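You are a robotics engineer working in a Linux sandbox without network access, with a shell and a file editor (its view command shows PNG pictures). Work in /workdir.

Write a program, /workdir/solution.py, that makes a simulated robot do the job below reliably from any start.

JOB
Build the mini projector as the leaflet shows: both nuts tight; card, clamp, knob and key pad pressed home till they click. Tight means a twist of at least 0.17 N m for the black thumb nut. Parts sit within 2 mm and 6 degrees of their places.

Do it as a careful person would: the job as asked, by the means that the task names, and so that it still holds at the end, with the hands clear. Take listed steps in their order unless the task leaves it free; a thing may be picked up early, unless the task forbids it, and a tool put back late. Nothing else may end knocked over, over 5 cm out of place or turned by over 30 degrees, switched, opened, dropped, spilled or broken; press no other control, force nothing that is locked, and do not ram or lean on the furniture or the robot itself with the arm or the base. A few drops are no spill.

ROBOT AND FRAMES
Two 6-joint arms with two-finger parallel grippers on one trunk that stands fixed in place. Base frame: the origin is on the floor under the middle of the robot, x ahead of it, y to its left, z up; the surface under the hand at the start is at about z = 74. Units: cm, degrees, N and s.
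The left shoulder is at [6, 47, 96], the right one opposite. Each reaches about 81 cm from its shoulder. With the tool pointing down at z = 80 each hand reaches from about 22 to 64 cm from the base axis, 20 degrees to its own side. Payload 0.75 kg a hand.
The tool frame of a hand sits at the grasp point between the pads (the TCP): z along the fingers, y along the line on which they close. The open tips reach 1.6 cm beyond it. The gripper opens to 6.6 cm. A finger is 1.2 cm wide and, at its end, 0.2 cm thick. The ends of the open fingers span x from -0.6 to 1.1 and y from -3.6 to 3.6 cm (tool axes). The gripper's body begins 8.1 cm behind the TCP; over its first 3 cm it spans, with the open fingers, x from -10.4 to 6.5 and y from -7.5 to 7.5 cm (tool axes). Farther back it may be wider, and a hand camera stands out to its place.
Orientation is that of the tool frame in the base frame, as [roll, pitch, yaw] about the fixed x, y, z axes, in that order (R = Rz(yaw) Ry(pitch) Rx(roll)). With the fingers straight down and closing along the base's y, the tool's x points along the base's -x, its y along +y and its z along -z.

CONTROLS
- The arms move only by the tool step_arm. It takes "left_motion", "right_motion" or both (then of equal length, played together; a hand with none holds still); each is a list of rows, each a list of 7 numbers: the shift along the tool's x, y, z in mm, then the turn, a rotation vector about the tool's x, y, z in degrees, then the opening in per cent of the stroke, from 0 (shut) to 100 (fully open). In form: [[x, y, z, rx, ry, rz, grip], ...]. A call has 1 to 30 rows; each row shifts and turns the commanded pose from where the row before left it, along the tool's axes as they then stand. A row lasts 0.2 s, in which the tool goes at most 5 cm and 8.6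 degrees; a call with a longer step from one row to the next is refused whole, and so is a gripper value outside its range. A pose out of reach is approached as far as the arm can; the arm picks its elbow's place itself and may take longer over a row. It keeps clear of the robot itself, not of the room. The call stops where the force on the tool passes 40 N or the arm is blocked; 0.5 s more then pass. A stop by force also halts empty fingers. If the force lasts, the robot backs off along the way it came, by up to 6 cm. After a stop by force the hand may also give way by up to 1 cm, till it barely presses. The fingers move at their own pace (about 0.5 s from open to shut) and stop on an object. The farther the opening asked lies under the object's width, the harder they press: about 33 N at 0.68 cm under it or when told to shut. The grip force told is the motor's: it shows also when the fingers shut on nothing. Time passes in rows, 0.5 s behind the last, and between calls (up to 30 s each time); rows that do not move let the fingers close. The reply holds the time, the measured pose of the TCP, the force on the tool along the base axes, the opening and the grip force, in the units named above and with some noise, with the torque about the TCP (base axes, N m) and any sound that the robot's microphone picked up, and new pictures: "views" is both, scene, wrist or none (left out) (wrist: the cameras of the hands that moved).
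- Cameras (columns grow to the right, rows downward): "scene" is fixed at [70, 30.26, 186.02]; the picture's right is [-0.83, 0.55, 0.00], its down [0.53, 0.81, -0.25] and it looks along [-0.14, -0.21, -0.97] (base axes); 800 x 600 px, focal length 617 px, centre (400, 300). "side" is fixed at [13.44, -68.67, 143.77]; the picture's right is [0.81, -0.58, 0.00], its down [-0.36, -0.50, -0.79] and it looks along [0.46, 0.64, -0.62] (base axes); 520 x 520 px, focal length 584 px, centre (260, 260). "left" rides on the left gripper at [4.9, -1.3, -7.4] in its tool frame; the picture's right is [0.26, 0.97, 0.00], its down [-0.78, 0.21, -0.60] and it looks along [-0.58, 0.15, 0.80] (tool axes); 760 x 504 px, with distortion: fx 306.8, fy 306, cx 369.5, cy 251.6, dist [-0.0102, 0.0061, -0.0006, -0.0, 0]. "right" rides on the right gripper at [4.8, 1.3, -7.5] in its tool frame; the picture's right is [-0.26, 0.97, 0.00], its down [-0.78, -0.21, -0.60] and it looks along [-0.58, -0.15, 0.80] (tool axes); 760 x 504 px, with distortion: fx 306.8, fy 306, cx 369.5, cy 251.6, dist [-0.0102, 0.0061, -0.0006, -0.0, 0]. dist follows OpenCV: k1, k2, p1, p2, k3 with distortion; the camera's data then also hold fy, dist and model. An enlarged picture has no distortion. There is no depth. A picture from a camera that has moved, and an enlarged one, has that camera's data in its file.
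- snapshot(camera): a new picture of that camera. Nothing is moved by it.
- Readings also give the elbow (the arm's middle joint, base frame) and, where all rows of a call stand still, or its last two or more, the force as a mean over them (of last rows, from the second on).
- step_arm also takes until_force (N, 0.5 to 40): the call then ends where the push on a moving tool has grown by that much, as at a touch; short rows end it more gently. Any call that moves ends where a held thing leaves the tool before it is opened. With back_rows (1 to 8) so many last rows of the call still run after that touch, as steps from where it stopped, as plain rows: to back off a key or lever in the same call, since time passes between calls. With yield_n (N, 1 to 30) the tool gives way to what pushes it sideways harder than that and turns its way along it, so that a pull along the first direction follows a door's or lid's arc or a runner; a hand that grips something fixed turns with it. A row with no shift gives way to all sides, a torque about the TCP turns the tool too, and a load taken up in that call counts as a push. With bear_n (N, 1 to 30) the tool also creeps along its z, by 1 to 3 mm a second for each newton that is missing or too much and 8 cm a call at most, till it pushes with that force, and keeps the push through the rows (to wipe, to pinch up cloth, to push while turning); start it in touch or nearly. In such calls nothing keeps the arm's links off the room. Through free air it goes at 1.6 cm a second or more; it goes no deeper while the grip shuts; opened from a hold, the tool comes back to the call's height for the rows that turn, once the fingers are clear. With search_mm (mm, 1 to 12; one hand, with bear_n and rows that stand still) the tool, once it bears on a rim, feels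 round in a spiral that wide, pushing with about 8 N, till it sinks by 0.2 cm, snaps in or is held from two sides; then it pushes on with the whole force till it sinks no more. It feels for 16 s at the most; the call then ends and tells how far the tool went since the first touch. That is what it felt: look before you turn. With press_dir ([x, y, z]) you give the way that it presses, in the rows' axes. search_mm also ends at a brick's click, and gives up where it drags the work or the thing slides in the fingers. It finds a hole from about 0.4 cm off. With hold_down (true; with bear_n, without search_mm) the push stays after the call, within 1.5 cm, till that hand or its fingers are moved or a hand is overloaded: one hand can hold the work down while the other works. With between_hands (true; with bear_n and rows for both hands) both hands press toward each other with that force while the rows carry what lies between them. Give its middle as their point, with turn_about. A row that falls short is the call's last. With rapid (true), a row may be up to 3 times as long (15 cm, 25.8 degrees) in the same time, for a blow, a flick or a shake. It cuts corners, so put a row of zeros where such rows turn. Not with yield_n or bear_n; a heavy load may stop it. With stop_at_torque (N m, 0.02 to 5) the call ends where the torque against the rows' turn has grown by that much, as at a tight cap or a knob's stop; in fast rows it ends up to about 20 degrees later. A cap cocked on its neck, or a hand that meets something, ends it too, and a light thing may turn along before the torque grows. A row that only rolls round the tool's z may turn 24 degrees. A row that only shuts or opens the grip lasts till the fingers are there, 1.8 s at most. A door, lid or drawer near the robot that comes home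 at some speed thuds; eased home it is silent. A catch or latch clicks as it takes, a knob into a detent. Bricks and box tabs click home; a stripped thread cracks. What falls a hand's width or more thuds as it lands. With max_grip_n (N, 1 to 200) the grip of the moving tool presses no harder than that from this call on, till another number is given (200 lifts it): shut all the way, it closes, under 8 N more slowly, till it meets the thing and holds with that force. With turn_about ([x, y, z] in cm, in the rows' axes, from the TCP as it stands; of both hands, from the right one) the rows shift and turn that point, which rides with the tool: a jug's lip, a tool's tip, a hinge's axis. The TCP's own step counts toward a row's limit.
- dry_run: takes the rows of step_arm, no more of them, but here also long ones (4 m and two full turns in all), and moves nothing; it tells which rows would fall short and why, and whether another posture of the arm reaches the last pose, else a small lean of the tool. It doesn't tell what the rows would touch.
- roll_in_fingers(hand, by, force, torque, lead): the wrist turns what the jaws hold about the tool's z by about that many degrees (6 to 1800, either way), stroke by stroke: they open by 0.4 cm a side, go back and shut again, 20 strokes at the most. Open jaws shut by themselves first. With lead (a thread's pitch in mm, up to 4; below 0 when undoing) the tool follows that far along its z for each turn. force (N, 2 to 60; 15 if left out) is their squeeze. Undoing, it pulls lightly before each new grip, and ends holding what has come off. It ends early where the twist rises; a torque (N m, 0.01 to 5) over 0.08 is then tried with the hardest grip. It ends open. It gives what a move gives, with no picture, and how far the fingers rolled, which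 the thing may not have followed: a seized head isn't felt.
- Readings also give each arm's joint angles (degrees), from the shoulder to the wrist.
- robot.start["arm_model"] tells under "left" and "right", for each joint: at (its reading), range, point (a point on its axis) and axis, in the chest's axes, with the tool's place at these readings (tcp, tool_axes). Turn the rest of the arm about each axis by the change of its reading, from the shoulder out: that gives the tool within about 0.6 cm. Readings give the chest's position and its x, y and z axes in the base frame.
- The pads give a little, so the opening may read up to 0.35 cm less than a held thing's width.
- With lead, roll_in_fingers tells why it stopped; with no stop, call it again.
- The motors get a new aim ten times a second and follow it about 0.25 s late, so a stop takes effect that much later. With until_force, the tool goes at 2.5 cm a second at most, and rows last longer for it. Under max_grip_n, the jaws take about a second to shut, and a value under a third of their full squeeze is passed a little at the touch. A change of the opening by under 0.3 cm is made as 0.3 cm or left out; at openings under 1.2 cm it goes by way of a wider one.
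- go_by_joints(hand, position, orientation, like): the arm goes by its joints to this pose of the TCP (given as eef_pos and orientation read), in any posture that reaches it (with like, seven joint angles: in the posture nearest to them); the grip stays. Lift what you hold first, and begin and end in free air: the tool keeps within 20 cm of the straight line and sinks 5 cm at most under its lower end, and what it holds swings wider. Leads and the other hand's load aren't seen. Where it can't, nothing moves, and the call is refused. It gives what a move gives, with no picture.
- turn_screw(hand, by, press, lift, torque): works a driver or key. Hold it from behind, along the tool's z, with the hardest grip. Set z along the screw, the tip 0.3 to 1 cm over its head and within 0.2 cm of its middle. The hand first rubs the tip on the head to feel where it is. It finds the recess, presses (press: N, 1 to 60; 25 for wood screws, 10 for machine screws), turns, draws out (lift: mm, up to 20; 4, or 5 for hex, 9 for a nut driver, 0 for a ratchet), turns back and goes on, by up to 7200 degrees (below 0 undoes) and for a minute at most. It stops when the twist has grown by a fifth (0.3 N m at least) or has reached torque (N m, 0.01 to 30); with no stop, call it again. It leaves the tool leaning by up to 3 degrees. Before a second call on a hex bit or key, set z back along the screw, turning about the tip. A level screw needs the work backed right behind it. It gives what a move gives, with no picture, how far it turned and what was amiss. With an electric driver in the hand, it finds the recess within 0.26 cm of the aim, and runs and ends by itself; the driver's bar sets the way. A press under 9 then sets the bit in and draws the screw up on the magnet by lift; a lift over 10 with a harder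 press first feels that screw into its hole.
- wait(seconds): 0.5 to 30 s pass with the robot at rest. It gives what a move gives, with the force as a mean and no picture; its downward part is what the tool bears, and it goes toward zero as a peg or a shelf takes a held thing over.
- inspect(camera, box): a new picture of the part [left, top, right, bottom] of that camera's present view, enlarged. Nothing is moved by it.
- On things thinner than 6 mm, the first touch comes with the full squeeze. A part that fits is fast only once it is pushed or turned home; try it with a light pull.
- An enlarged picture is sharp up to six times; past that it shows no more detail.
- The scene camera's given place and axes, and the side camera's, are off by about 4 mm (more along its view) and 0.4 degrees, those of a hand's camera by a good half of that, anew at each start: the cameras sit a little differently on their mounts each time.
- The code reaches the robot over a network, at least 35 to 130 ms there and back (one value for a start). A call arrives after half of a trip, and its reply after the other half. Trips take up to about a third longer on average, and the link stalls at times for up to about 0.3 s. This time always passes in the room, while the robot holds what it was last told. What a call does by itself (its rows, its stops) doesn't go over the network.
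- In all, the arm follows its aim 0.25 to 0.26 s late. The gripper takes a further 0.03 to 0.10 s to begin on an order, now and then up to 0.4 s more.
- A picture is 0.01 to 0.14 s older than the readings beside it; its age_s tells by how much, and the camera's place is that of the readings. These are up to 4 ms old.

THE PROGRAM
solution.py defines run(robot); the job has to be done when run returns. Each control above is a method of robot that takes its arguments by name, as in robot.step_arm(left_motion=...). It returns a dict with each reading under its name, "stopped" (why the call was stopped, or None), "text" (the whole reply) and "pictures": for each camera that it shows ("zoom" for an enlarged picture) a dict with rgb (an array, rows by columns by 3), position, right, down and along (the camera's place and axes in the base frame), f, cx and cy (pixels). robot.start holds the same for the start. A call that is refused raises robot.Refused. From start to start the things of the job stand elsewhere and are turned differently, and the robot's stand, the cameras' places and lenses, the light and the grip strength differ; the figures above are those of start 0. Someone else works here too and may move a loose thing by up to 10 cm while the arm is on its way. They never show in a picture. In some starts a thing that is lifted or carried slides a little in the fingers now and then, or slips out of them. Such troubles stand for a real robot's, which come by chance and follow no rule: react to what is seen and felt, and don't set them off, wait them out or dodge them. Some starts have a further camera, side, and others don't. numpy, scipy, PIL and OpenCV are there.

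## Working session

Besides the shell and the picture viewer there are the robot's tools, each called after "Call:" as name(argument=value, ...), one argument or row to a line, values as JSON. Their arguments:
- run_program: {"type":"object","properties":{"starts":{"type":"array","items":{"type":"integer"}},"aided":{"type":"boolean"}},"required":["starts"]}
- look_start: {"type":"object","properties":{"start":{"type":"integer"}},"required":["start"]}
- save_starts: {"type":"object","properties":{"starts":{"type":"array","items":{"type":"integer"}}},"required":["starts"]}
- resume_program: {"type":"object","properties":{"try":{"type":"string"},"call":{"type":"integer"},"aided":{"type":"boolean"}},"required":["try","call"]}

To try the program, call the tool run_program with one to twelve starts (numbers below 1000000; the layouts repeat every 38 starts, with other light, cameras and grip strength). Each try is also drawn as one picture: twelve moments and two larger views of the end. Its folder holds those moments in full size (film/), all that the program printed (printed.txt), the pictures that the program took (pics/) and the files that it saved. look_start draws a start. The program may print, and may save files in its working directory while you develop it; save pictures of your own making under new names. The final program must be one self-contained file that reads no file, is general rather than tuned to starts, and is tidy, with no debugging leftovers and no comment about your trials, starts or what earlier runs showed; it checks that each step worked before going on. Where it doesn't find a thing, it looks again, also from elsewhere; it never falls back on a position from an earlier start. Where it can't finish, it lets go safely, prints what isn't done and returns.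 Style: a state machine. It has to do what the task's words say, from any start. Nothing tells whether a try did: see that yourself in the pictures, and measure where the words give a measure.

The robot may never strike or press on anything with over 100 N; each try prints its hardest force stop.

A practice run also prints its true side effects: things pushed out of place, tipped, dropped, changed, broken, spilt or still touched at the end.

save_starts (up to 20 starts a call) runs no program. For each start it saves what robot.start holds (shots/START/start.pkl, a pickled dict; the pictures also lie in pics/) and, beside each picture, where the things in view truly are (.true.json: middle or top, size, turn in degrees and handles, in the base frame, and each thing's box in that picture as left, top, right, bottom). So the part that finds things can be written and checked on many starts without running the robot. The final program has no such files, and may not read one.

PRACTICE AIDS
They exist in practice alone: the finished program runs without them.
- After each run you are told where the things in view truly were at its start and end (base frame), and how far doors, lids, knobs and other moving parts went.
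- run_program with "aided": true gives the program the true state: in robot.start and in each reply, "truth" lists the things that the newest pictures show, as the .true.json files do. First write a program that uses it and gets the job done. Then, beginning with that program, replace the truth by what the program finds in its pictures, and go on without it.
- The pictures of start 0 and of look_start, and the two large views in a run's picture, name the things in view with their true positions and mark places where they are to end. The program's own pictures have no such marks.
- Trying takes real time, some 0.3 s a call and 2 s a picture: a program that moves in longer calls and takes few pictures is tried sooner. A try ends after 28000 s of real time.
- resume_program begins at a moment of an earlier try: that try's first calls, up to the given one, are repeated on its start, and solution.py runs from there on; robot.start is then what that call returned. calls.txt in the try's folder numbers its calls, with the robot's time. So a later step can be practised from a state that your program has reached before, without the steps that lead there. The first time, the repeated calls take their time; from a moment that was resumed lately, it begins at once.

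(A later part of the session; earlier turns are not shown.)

```bash
cd /workdir; wc -l src/*; cat src/80_job.py
```

```text
     4 src/05_note.py
   173 src/10_geom.py
   108 src/20_shape.py
   285 src/30_parts.py
   280 src/40_vision.py
    74 src/45_match.py
    83 src/50_belief.py
   205 src/55_arm.py
   307 src/60_sight.py
   281 src/70_plan.py
   633 src/80_job.py
  2433 total


# ---------------------------------------------------------------- the job, as a state machine

IN_HAND = np.diag(np.square([0.12, 0.04, 0.12, 1.2 * DEG, 2.5 * DEG, 1.2 * DEG]))
SET_FREE, NUDGED = spread(0.12, 0.12, 2, 2), spread(0.07, 0.003, 0.02, 0.4)
ROCKING = ((2.5, 0.12), (4.5, 0.22), (7.0, 0.32))
CATCH = {None: 0.0, "click": 0.2, "screw": 0.55}
STROKE, TIGHT = 160.0, 0.17
MOST_TROUBLES = 40


class Job:
    """Each state is a method that returns the next one."""

    def __init__(self, robot):
        self.robot, self.world = robot, World(robot)
        self.planner, self.arms = Planner(self.world), self.world.arms
        self.chassis, self.bench = self.world.named("chassis"), None
        self.steps, self.troubles, self.fumbles = list(LEAFLET_STEPS), 0, 0
        self.arm = self.thing = self.leg = self.step = self.host = self.turned = None

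    def run(self):
        state = self.survey
        while state:
            note("state", self, state.__name__)
            try:
                state = state()
            except (Trouble, self.robot.Refused) as trouble:
                print("%s: %s" % (state.__name__, trouble))
                self.troubles += 1
                state = self.recover if self.troubles < MOST_TROUBLES + 5 else None
        print("not done: " + ", ".join(step.name for step in self.steps) if self.steps else "the projector is built")

    @property
    def holding(self):
        return self.thing is not None and self.thing.held

    @property
    def seating(self):
        return self.step is not None and self.leg.final

    # -- moving about

    def carried(self, arm):
        return [thing for thing in self.world.things if thing.parent is arm.tool]

    def travel(self, arm, pose):
        """Goes by the joints between two high poses, drawing the hand in and up as far as it takes to pass everything."""
        if arm.adrift:
            arm.jump(arm.pose)
        start, end = inverse(arm.hand, arm.pose), inverse(arm.hand, pose)
        if np.isnan([start, end]).any():
            raise Trouble("a pose is out of reach")
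        load = self.carried(arm)
        parts = [(shape, inv(arm.pose) @ T) for shape, T in arm.hand_items()] + [(thing.shape, thing.local) for thing in load]
        obstacles, tucked = self.world.obstacles(*load), np.array([0, -5, 92, 0, 93, 0])

        def pose_at(t, tuck):
            q = start + t * (end - start)
            return forward(arm.hand, q + tuck * math.sin(math.pi * t) ** 0.7 * (tucked - q) * (0, 1, 1, 1, 1, 0))

        best = (-np.inf, 0)
        for tuck in (0, 0.15, 0.35, 0.65, 1):
            poses = [pose_at(t, tuck) for t in np.linspace(0, 1, 21)]
            distance, angle = np.sum([gap(*pair) for pair in zip(poses, poses[1:])], axis=0)
            tests = np.linspace(0, 1, 3 + int(distance / 2 + angle / 20))[1:-1]
            room = min(clearance(shape, pose_at(t, tuck) @ T, obstacles, 0.8) for t in tests for shape, T in parts)
            best = max(best, (room, -tuck, max(distance / 3.5, angle / 7)))
            if room >= 0.8 or distance < 3:
                break
        count = 1 + int(1.3 * best[2])
        eased = np.linspace(0, 1, count + 1)[1:]
        arm.glide([pose_at(min(1.0, 0.35 * t + 0.65 * t * t * (3 - 2 * t)), -best[1]) for t in eased] + [pose])

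    def headroom(self, arm):
        """How far the hand, with what it holds, has to rise before it can travel."""
        return TRAVEL_HEIGHT - min([apply(arm.pose, HAND_CORNERS)[:, 2].min()] + [
            apply(thing.pose, thing.shape.vertices)[:, 2].min() for thing in self.carried(arm)])

    def rise(self, arm):
        if self.headroom(arm) > 0.5:
            arm.glide(line(arm.pose, raised(arm.pose, self.headroom(arm))))

    def park(self, arm):
        if not arm.parked:
            pose = tool_down(14, -72 * MIRROR[arm.hand], 106, -70 * MIRROR[arm.hand])
            if arm.aim is None:
                arm.jump(pose)
            else:
                self.rise(arm)
                self.travel(arm, pose)
            arm.parked = True

    def take_over(self, hand):
        """Makes this hand the working one; the other gets out of its way."""
        for arm in self.arms.values():
            if arm.hand != hand:
                self.park(arm)
        self.arm = self.arms[hand]
        self.rise(self.arm)

    def viewpoint(self, arm, point, distance, swing=0.0):
        """A pose from which the hand's camera sees a place, turned by swing from facing away from the shoulder; or None."""
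        bearing = math.atan2(*(point - SHOULDER[arm.hand])[1::-1]) / DEG
        for lean in (0, 15, 30):
            pose = turn(2, bearing) @ turn(1, -lean) @ turn(2, swing) @ turn(1, 180)
            sight = pose[:3, :3] @ unit([-0.3, 0, 1])
            pose[:3, 3] = point - distance * sight - pose[:3, :3] @ arm.mount[:3, 3]
            if strain(arm.hand, pose) < 2.5 and clearance(PALM, pose, self.world.obstacles(), 2.5) > 2:
                return pose
        return None

    def peer(self, arm, point, distance, swing=0.0):
        """Brings a hand's camera to see a place; False if it cannot get there."""
        pose = self.viewpoint(arm, point, distance, swing)
        if pose is not None:
            if not self.carried(arm):
                arm.grip = FULL_OPENING
            self.travel(arm, pose)
        return pose is not None

    def look(self, thing, slacks):
        """Measures a thing, after the thing it sits in. Returns the picture, and which of them is not there."""
        view = self.world.view(self.arm.hand, thing.centre, thing.shape.radius + 2)
        host_seen = not thing.host or self.world.measure(view, thing.host, slacks)
        if thing.host and host_seen and self.world.measure(view, thing, SNUG, 0.22) or self.world.measure(view, thing, slacks):
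            return view, None
        return view, thing if host_seen else thing.host

    def audit(self):
        moved = self.world.audit()
        if moved:
            raise Trouble("the %s has been moved" % moved[0].name)

    # -- finding things

    def calibrate(self):
        """A hand looks at a large thing from several sides, which shows the errors of its joints and camera."""
        arm = self.arm
        large = [t for t in self.world.things if t.known and t.kind.large and t.name != "leaflet" and not t.parent]
        target = min(large, key=lambda t: np.linalg.norm(t.centre - SHOULDER[arm.hand]) - 15 * (t is self.chassis), default=None)
        for swing, distance in ((-70, 27), (0, 29), (70, 24)) if target else ():
            if self.peer(arm, target.centre, distance, swing):
                view = self.world.view(arm.hand)
                self.world.measure_fingers(view, arm)
                for thing in sorted(large, key=lambda t: t is not target):
                    if view.inside(view.project(thing.centre), 40) and np.linalg.norm(thing.centre - target.centre) < 30:
                        self.world.measure(view, thing, WIDE, 0.35)
        arm.calibrated = True
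        return self.choose

    def survey(self):
        """Both arms stand aside and the scene camera looks the table over."""
        for arm in self.arms.values():
            self.park(arm)
        self.world.discover("scene")
        if self.needed():
            self.world.discover("scene", tumbled=True)
        for thing in self.world.things:
            thing.sought = False
        return self.sweep if self.needed() else self.choose

    def needed(self):
        """The things still to be worked with whose place is not known."""
        names = {step.name for step in self.steps} | {self.chassis.name}
        return [thing for thing in self.world.things if (thing.name in names or thing.sought) and not thing.known and not thing.seated]

    def sweep(self):
        """The hands look for what the scene camera could not see."""
        for x, y in ((24, 14), (24, -14), (25, 42), (25, -38), (45, 25), (45, -25), (62, 18), (62, -18), (60, 50), (58, -42)):
            self.take_over("left" if y > 0 else "right")
            if not self.arm.calibrated:
                self.calibrate()
            if self.peer(self.arm, np.array([x + 4, y, TABLE]), 32, math.copysign(min(70, 4 * (55 - abs(y))), y) * (x < 30)):
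                self.world.discover(self.arm.hand, tumbled=self.troubles > 0)
            if not self.needed():
                return self.choose
        raise Trouble("cannot find the " + ", ".join(thing.name for thing in self.needed()))

    def examine(self):
        """Finds a part that no hand can take anew from close by: it may lie otherwise than it seemed."""
        thing, place = self.thing, self.thing.centre
        self.take_over(min(HANDS, key=lambda hand: np.linalg.norm(place - SHOULDER[hand])))
        if self.peer(self.arm, place, 25, (0, 60, -60)[self.troubles % 3]):
            if thing.parent or thing.kind.large:
                self.look(thing, WIDE)
            else:
                self.world.forget(thing)
                self.world.discover(self.arm.hand, tumbled=True)
        raise Trouble("no way to take the " + thing.name)

    # -- deciding

    def choose(self):
        """Picks the next errand: clearing the bench, setting the chassis there, or the leaflet's next step."""
        if not self.steps or self.troubles >= MOST_TROUBLES:
            return self.let_go if self.holding else self.finish
        if self.needed():
            return self.survey
        if self.turned is not None:
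            self.take_over(self.leg.hand)
            return self.screw
        legs = self.carry_on() if self.holding else self.prepare() or self.next_step()
        if not legs:
            if self.holding:
                return self.let_go
            return self.examine
        self.leg = legs[0]
        note("plan", self, legs)
        self.take_over(self.leg.hand)
        return self.carry if self.holding else self.approach if self.arm.calibrated else self.calibrate

    def prepare(self):
        """The legs of the next carry that sets up the work place, if there is one."""
        self.step = self.host = None
        if len(self.steps) < len(LEAFLET_STEPS):
            return []
        if self.bench is None:
            self.bench = self.planner.bench(self.chassis)
        hits = self.planner.in_the_way(self.bench[None])
        moving = gap(self.chassis.pose, self.bench)[0] > 3 or gap(self.chassis.pose, self.bench)[1] > 12
        self.world.reserved = [(Shape([box(13, 10, (0, 7), GREY, True)], 5), self.bench)]
        for self.thing, hit in zip(self.planner.loose_parts(), hits[:, 0]):
            if self.thing.moves < 2 and (hit and moving or self.planner.shut_in(self.thing, self.chassis, self.bench)):
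                legs = self.planner.aside(self.thing)[1]
                if legs:
                    return legs
        self.thing, self.world.reserved = self.chassis, []
        if moving and not hits.any() and self.chassis.moves < 2:
            return self.planner.to_table(self.chassis, self.bench[None], np.zeros(1))[1]
        return []

    def next_step(self):
        self.step = self.steps[0]
        self.host = self.world.named(self.step.host)
        (_, legs), self.thing = min(((self.planner.to_seat(thing, self.step, self.host), thing) for thing in self.world.things
                                     if thing.name == self.step.name and not thing.seated), key=lambda plan: plan[0][0])
        return legs or self.make_room(self.thing)

    def make_room(self, wanted):
        """The legs that take away a loose part that lies too close to the wanted one, if there is one."""
        for thing in sorted(self.planner.loose_parts(), key=lambda t: np.linalg.norm(t.centre - wanted.centre)):
            if thing is not wanted and thing.moves < 4 and np.linalg.norm(thing.centre - wanted.centre) < 10:
                legs = self.planner.aside(thing, wanted.centre)[1]
                if legs:
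                    self.thing, self.step = thing, None
                    return legs
        return []

    def carry_on(self):
        """The legs for a thing that is already in the hand: on to its goal, or else down on the table."""
        legs = []
        if self.step and self.fumbles < 2:
            legs = self.planner.to_seat(self.thing, self.step, self.host)[1]
        elif self.thing is self.chassis:
            legs = self.planner.to_table(self.chassis, self.bench[None], np.zeros(1))[1]
        if not legs and self.fumbles < 4:
            self.step, legs = None, self.planner.aside(self.thing)[1]
        return legs

    # -- taking

    def approach(self):
        """Goes to where the camera sees the part from close by, and checks that the plan still holds."""
        arm, thing, grip = self.arm, self.thing, self.leg.grip
        arm.grip = min(FULL_OPENING, grip.span + 0.1 + self.leg.spare)
        pose = thing.pose @ grip.pose @ shift(z=-7.5)
        pose = raised(pose, max(0.0, TRAVEL_HEIGHT - apply(pose, HAND_CORNERS)[:, 2].min()))
        if strain(arm.hand, pose) > 20 or clearance(PALM, pose, self.world.obstacles()) < 0.8:
            pose = raised(thing.pose @ grip.pose, lift_for(thing.shape, thing.pose))
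        self.travel(arm, pose)
        before = thing.pose
        view, gone = self.look(thing, WIDE)
        if gone:
            self.world.forget(gone)
            self.world.discover(arm.hand)
            raise Trouble("the %s is not where it was" % gone.name)
        self.audit()
        distance, angle = gap(before, thing.pose)
        flipped = thing.kind.lopsided and not thing.parent and self.world.turned_round(view, thing)
        return self.choose if flipped or distance > 2 or angle > 10 else self.grasp

    def grasp(self):
        """Looks once more from just above the part, sinks round it and shuts the fingers."""
        arm, thing, grip = self.arm, self.thing, self.leg.grip
        pose = thing.pose @ grip.pose
        up = way_out(pose)
        clear = ((apply(thing.pose, thing.shape.vertices) - apply(pose, PINCH)) @ up).max()
        gate = raised(pose, clear, up)
        above = raised(gate, max(2 * RUN_IN, min(lift_for(thing.shape, thing.pose) - clear, arm.pose[2, 3] - gate[2, 3])), up)
        arm.line_up(gate, line(arm.pose, above) * (gap(arm.pose, above)[0] > 1.5) + line(above, raised(gate, 2 * RUN_IN, up)), up=up)
        if self.look(thing, NARROW)[1] or gap(pose, thing.pose @ grip.pose)[0] > 0.6:
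            raise Trouble("the %s has moved" % thing.name)
        pose = thing.pose @ grip.pose
        arm.creep(raised(pose, clear, up), 0.4, 0.5)
        arm.creep(raised(pose, clear, up), -clear, 0.3, until_force=15)
        if np.linalg.norm(arm.miss(pose)[:2]) > 0.25 or not -0.12 < arm.miss(pose)[2] < 0.25:
< truncated lines 312-336 >
...ld(self, view, lead=1.18):
        if not self.fingers_full():
            raise Trouble("the %s has left the fingers" % self.thing.name)
        if not self.world.measure(view, self.thing, NARROW + ((0.8, 30),), 0.2, lead):
            raise Trouble("the %s does not show in the fingers" % self.thing.name)

    # -- placing

    def goal(self):
        """The tool pose that would put the held part in its place."""
        goal = self.leg.goal
        if self.seating:
            goal = min((self.host.pose @ self.step.seat @ twin for twin in self.thing.kind.twins), key=lambda T: gap(T, goal)[1])
        return goal @ inv(self.thing.local)

    def close_view(self):
        return self.world.view(self.arm.hand, self.thing.centre, 12 if self.thing.kind.large else 6.5)

    def sight(self, host_in_view=True, lead=1.18):
        """One picture for both the held part and the place it goes to."""
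        view = self.close_view()
        self.check_hold(view, lead)
        if self.seating and host_in_view:
            self.sight_work(view)

    def sight_work(self, view):
        if not self.world.measure(view, self.chassis, NARROW):
            self.world.forget(self.chassis)
            raise Trouble("the %s is not where it was" % self.chassis.name)
        if self.host is not self.chassis:
            self.world.measure(view, self.host, SNUG)

    def carry(self):
        """Brings the part over its goal. If it has slid in the fingers, the plan is made anew."""
        arm, thing = self.arm, self.thing
        pose = raised(self.goal(), lift_for(thing.shape, self.leg.goal))
        beside = [shift(*side * pose[:2, 1]) @ pose for side in (13, -13)] if self.seating and thing.kind.large else [pose]
        self.travel(arm, min(beside, key=lambda T: strain(arm.hand, T) + gap(T, arm.pose)[0] / 30))
        self.sight()
        if not self.seating:
            self.audit()
        distance, angle = gap(inv(squared(thing.local, thing.grip)), self.leg.grip.pose)
        if (distance > 0.45 or angle > 8) and self.fumbles < 3:
            self.fumbles += 0.5
            return self.choose
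        if len(beside) > 1:
            arm.glide(line(arm.pose, raised(self.goal(), lift_for(thing.shape, self.leg.goal))))
        return self.insert if self.seating else self.set_down

    def height(self):
        """How far the held part's foot is above its place."""
        return -self.arm.miss(self.goal(), self.thing.local[:3, 3])[2]

    def way_down(self, gate):
        """Poses that bring the held part squarely over a gate and down toward it."""
        arm = self.arm
        above = raised(gate, max(arm.pose[2, 3] - gate[2, 3], 2 * RUN_IN))
        return line(arm.pose, above) + line(above, raised(gate, 2 * RUN_IN))

    def set_down(self):
        arm, goal = self.arm, self.goal()
        arm.line_up(goal, self.way_down(goal), 0.0)
        arm.creep(goal, 0.3, 0.5)
        arm.creep(goal, -0.3)
        return self.release

    def insert(self):
        """Lowers the part into its seat. If it cannot be rocked in, it is lifted and aimed anew."""
        arm, depth, large = self.arm, self.step.depth, self.thing.kind.large
        arm.heard = ""
        for attempt in range(4):
            mouth = 5.6 if large and not attempt else depth
            gate = raised(self.goal(), mouth)
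            arm.line_up(gate, self.way_down(gate), 0.5 if large else 1.0)
            self.sight(not large, 1.18 if attempt % 2 else 1.45)
            gate = raised(self.goal(), mouth)
            for height, gain in ((2.2, 0.5), (1.2, 0.4), (0.75, 0.5), (0.35, 0.4), (-0.5, 0.0)):
                if height + depth - mouth < arm.height - 0.3:
                    arm.creep(gate, height + depth - mouth, gain)
            note("descend", self, self.height(), depth, arm.miss(self.goal(), self.thing.local[:3, 3]))
            if self.height() < depth - 0.35 and self.step.finish != "screw":
                arm.creep(gate, -mouth - (0.25 if self.step.finish or large else 0.1))
            if self.work_in():
                return self.press if self.step.finish == "click" else self.release
        raise Trouble("the %s does not enter its seat" % self.thing.name)

    def rock_down(self, levels):
        """Rocks the part toward the bottom of its guides, more firmly while it sticks."""
        arm, catch, levels = self.arm, CATCH[self.step.finish], list(levels)
        for _ in range(3 * len(levels)):
            if not levels or "snap" in arm.heard or self.height() < max(catch + 0.12, 0.22):
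                break
            before, (force, size) = self.height(), levels[0]
            arm.rock(raised(self.goal(), max(catch, before - 0.3)), force, size if before > self.step.depth - 0.4 else min(size, 0.15))
            note("rock", self, len(ROCKING) - len(levels), before)
            if self.height() > before - 0.15:
                levels.pop(0)

    def work_in(self):
        """True once the part is well inside its guides. A picture tells whether it has only slid up in the fingers."""
        self.rock_down(ROCKING)
        if "snap" not in self.arm.heard:
            before, height = self.thing.local, self.height()
            self.world.measure(self.close_view(), self.thing, NARROW, lead=1.6)
            if gap(before, self.thing.local)[1] > 9:
                raise Trouble("the %s has turned in the fingers" % self.thing.name)
            if self.height() > height + 0.12:
                self.rock_down(ROCKING[:2])
        return "snap" in self.arm.heard or self.height() < self.step.depth - (0.2 if self.step.finish else 0.4)

    def press(self):
        """Pushes the part home through the grip, harder and harder until it clicks."""
        arm = self.arm
        pose = raised(arm.pose, -max(0.0, min(self.height(), 0.25)))
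        for force in (10, 15, 20):
            note("press", self, force, self.height())
            if "snap" in arm.heard:
                break
            arm.send([arm.leaning(pose, force)] * 2)
        note("press", self, 0, self.height())
        return self.release

    def release(self):
        arm, thing = self.arm, self.thing
        if self.seating:
            arm.send([arm.leaning(arm.pose, 0)])
            thing.attach(self.host, thing.pose, SET_FREE)
            self.chassis.loosen(NUDGED)
        else:
            self.world.lay(thing, thing.pose)
            thing.fade(0.0, spread(0.4, 0.02, 0.1, 3))
            thing.moves += 1
        if self.seating and self.step.finish == "screw":
            self.turned = 0.0
            return self.screw
        self.withdraw(self.leg.grip.span + (0.5 if self.seating else 1.0))
        if self.seating and self.step.finish == "click" and "snap" not in arm.heard:
            return self.push_home
        return self.verify if self.seating else self.choose

    def withdraw(self, opening):
        """Opens the fingers and draws them off, going on past the stop that tells of the thing leaving them."""
        arm = self.arm
        arm.set_grip(opening)
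        top = raised(arm.pose, max(5.0, self.headroom(arm)), way_out(arm.pose))
        try:
            arm.glide(line(arm.pose, top, 1.5))
        except Trouble:
            arm.glide(line(arm.pose, top, 1.5))

    def round_nut(self):
        """The tool pose with the fingers round the nut on its stud, and the wrist at the start of a stroke."""
        pose = shift(*apply(self.host.pose, self.step.seat[:3, 3])) @ turn(0, 180) @ shift(z=-TIP - 0.55)
        return pose @ turn(2, -STROKE - MIRROR[self.arm.hand] * self.arm.angles(pose)[5]) @ shift(-0.1)

    def regrip(self):
        """Opens the fingers, winds the wrist back, looks where the stud is now and takes the nut anew."""
        arm = self.arm
        arm.set_grip(3.8)
        if arm.miss(self.round_nut())[2] < -2:
            self.travel(arm, raised(self.round_nut(), 6))
            self.sight_work(self.close_view())
            arm.glide(line(arm.pose, self.round_nut(), 1.0))
        else:
            arm.play(arm.roll_rows(-STROKE - arm.roll, 24))
        self.chassis.loosen(NUDGED * 9)
        self.sight_work(self.close_view())
        pose = self.round_nut()
        arm.glide([pose] * 2)
        for _ in range(3):
            if np.linalg.norm(arm.miss(pose)) > 0.13:
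                arm.settle(pose)
        arm.set_grip(0)
        if not self.leg.grip.width - 0.45 < arm.opening < self.leg.grip.width + 0.25:
            self.turned = None
            self.world.forget(self.thing)
            raise Trouble("the nut is not on its stud")

    def screw(self):
        """Runs the nut down stroke by stroke till the twist stops the wrist, then makes sure of that twist."""
        arm, limit = self.arm, TIGHT + 0.05
        for _ in range(14):
            self.regrip()
            stopped = arm.play(arm.roll_rows(2 * STROKE, 24 if self.turned < 1400 else 9), stop_at_torque=limit)
            self.turned += arm.roll + STROKE
            note("stroke", self, self.turned, stopped)
            for _ in range(4 if stopped and self.fingers_full() else 0):
                arm.play(arm.roll_rows(2.5, 1.25) + arm.rows_to([arm.aim] * 2))
                note("stroke", self, self.turned, "")
                if arm.twist > limit + 0.03:
                    self.withdraw(3.8)
                    return self.verify
            if stopped and self.turned > 1800:
                limit = max(TIGHT, limit - 0.02)
        raise Trouble("the nut does not get tight")

    def push_home(self):
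        """Presses on the part's top with the shut fingertips until it clicks."""
        arm, thing = self.arm, self.thing
        for _ in range(2):
            if self.look(thing, NARROW)[1] or gap(thing.local, self.seat())[0] > 1.2:
                break
            top = apply(thing.pose, (0, 0, thing.shape.high[2]))
            bearing = math.atan2(*(top - SHOULDER[arm.hand])[1::-1]) / DEG
            pose = min((shift(*top) @ turn(2, bearing) @ turn(1, -lean) @ turn(2, heading(thing.pose) + half - bearing) @ turn(1, 180)
                        @ shift(-TIP_MIDDLE, 0, -TIP) for lean in (0, 10, 20) for half in (0, 180)), key=lambda T: strain(arm.hand, T))
            arm.grip = 0.0
            self.travel(arm, raised(pose, 5))
            arm.line_up(pose, self.way_down(pose))
            arm.creep(pose, 0.4, 0.5)
            arm.creep(pose, -0.2)
            for force in (14, 20, 25, 29, 33, 37, 41):
                stopped = arm.play(arm.rows_to([arm.leaning(pose, force)] * 2))
                note("press", self, force, -arm.miss(pose)[2])
                if stopped or "snap" in arm.heard:
                    break
            arm.send([arm.leaning(arm.pose, 0)])
            arm.glide(line(arm.pose, raised(pose, 5), 1.5))
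            arm.set_grip(3.0)
            if "snap" in arm.heard:
                break
        return self.verify

    def seat(self):
        """The part's place in its host's frame, turned as the part is."""
        return min((self.step.seat @ twin for twin in self.thing.kind.twins), key=lambda T: gap(T, self.thing.local)[1])

    def shows_seated(self):
        """Looks at the seat, from other sides too if a picture does not tell. Two pictures that agree on another
        pose, or one that is very clear about it, put the part there."""
        thing, seat, best, strays = self.thing, self.seat(), 0.0, []
        for swing in (None, 60, -60, 0):
            if swing is None or self.peer(self.arm, apply(self.host.pose @ seat, thing.shape.centre), 22, swing):
                view = self.close_view()
                self.world.measure(view, self.chassis, SNUG if thing.kind.large else NARROW)
                snug, loose = self.world.sits(view, thing, self.host.pose @ seat)
                if snug > max(0.25, loose.merit - 0.07) and not strays or (self.turned or 0) > 1400:
                    return True
                best, stray = max(best, snug), inv(self.host.pose) @ loose.pose
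                if loose.merit > max(0.27, snug + 0.04) and not thing.kind.alike(stray, seat, 0.17):
                    if any(thing.kind.alike(stray, other, 0.2) for _, other in strays):
                        best = 0.0
                        break
                    strays.append((loose.merit, stray))
                elif snug > 0.25:
                    return True
        merit, stray = max(strays, key=lambda pair: pair[0], default=(0.0, None))
        if best > max(0.22, merit / 2):
            return True
        if strays:
            thing.attach(self.host, self.host.pose @ stray, spread(0.2, 0.2, 3, 3))
        else:
            self.world.forget(thing)
        return False

    def verify(self):
        """A step is done when the part shows in its seat and, if it has to, has clicked."""
        thing, seat = self.thing, self.seat()
        if not self.shows_seated():
            raise Trouble("the %s does not sit in its place" % thing.name)
        if self.step.finish == "click" and "snap" not in self.arm.heard:
            raise Trouble("the %s has not clicked" % thing.name)
        thing.attach(self.host, self.host.pose @ seat, spread(0.025, 0.01, 0.2, 0.3))
        thing.seated, self.turned = True, None
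        note("seated", self)
        if self.steps.pop(0).name == "cover":
            self.world.close_up(self.chassis)
        return self.choose

    # -- when something went wrong

    def recover(self):
        """Gets the hand clear. What it still holds, it keeps."""
        arm, thing = self.arm, self.thing
        if arm is None:
            return self.choose
        arm.set_grip(arm.grip)
        if self.holding and not self.fingers_full():
            self.world.forget(thing)
        if self.carried(arm):
            self.fumbles += 1
        else:
            arm.set_grip(max(arm.grip, arm.opening + 0.6), max_grip_n=200)
        if self.leg and thing:
            thing.shunned.append((self.leg.hand, self.leg.grip.pose))
        self.rise(arm)
        return self.choose

    def let_go(self):
        """Lowers what is held till it touches a free part of the table, and opens the fingers."""
        thing = self.thing
        self.take_over(thing.parent.parent.hand)
        arm = self.arm
        spots = np.array([(x, y) for x in range(24, 60, 3) for y in range(-36, 46, 3)], float)
        poses = np.array([shift(*spot - thing.centre[:2]) @ arm.pose for spot in spots])
        room = np.minimum(self.world.room(spots, thing) - thing.shape.radius, 4)
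        self.travel(arm, poses[np.argmax(room - strain(arm.hand, poses))])
        low = raised(arm.pose, self.headroom(arm) - (TRAVEL_HEIGHT - TABLE) - 0.3)
        arm.play(arm.rows_to(arm.aims_along([arm.angles(pose) for pose in line(arm.pose, low, 1.0)])), until_force=12)
        self.world.forget(thing)
        arm.set_grip(arm.opening + 1.0)
        self.rise(arm)
        return self.choose

    def finish(self):
        for arm in self.arms.values():
            self.park(arm)


def run(robot):
    Job(robot).run()
```

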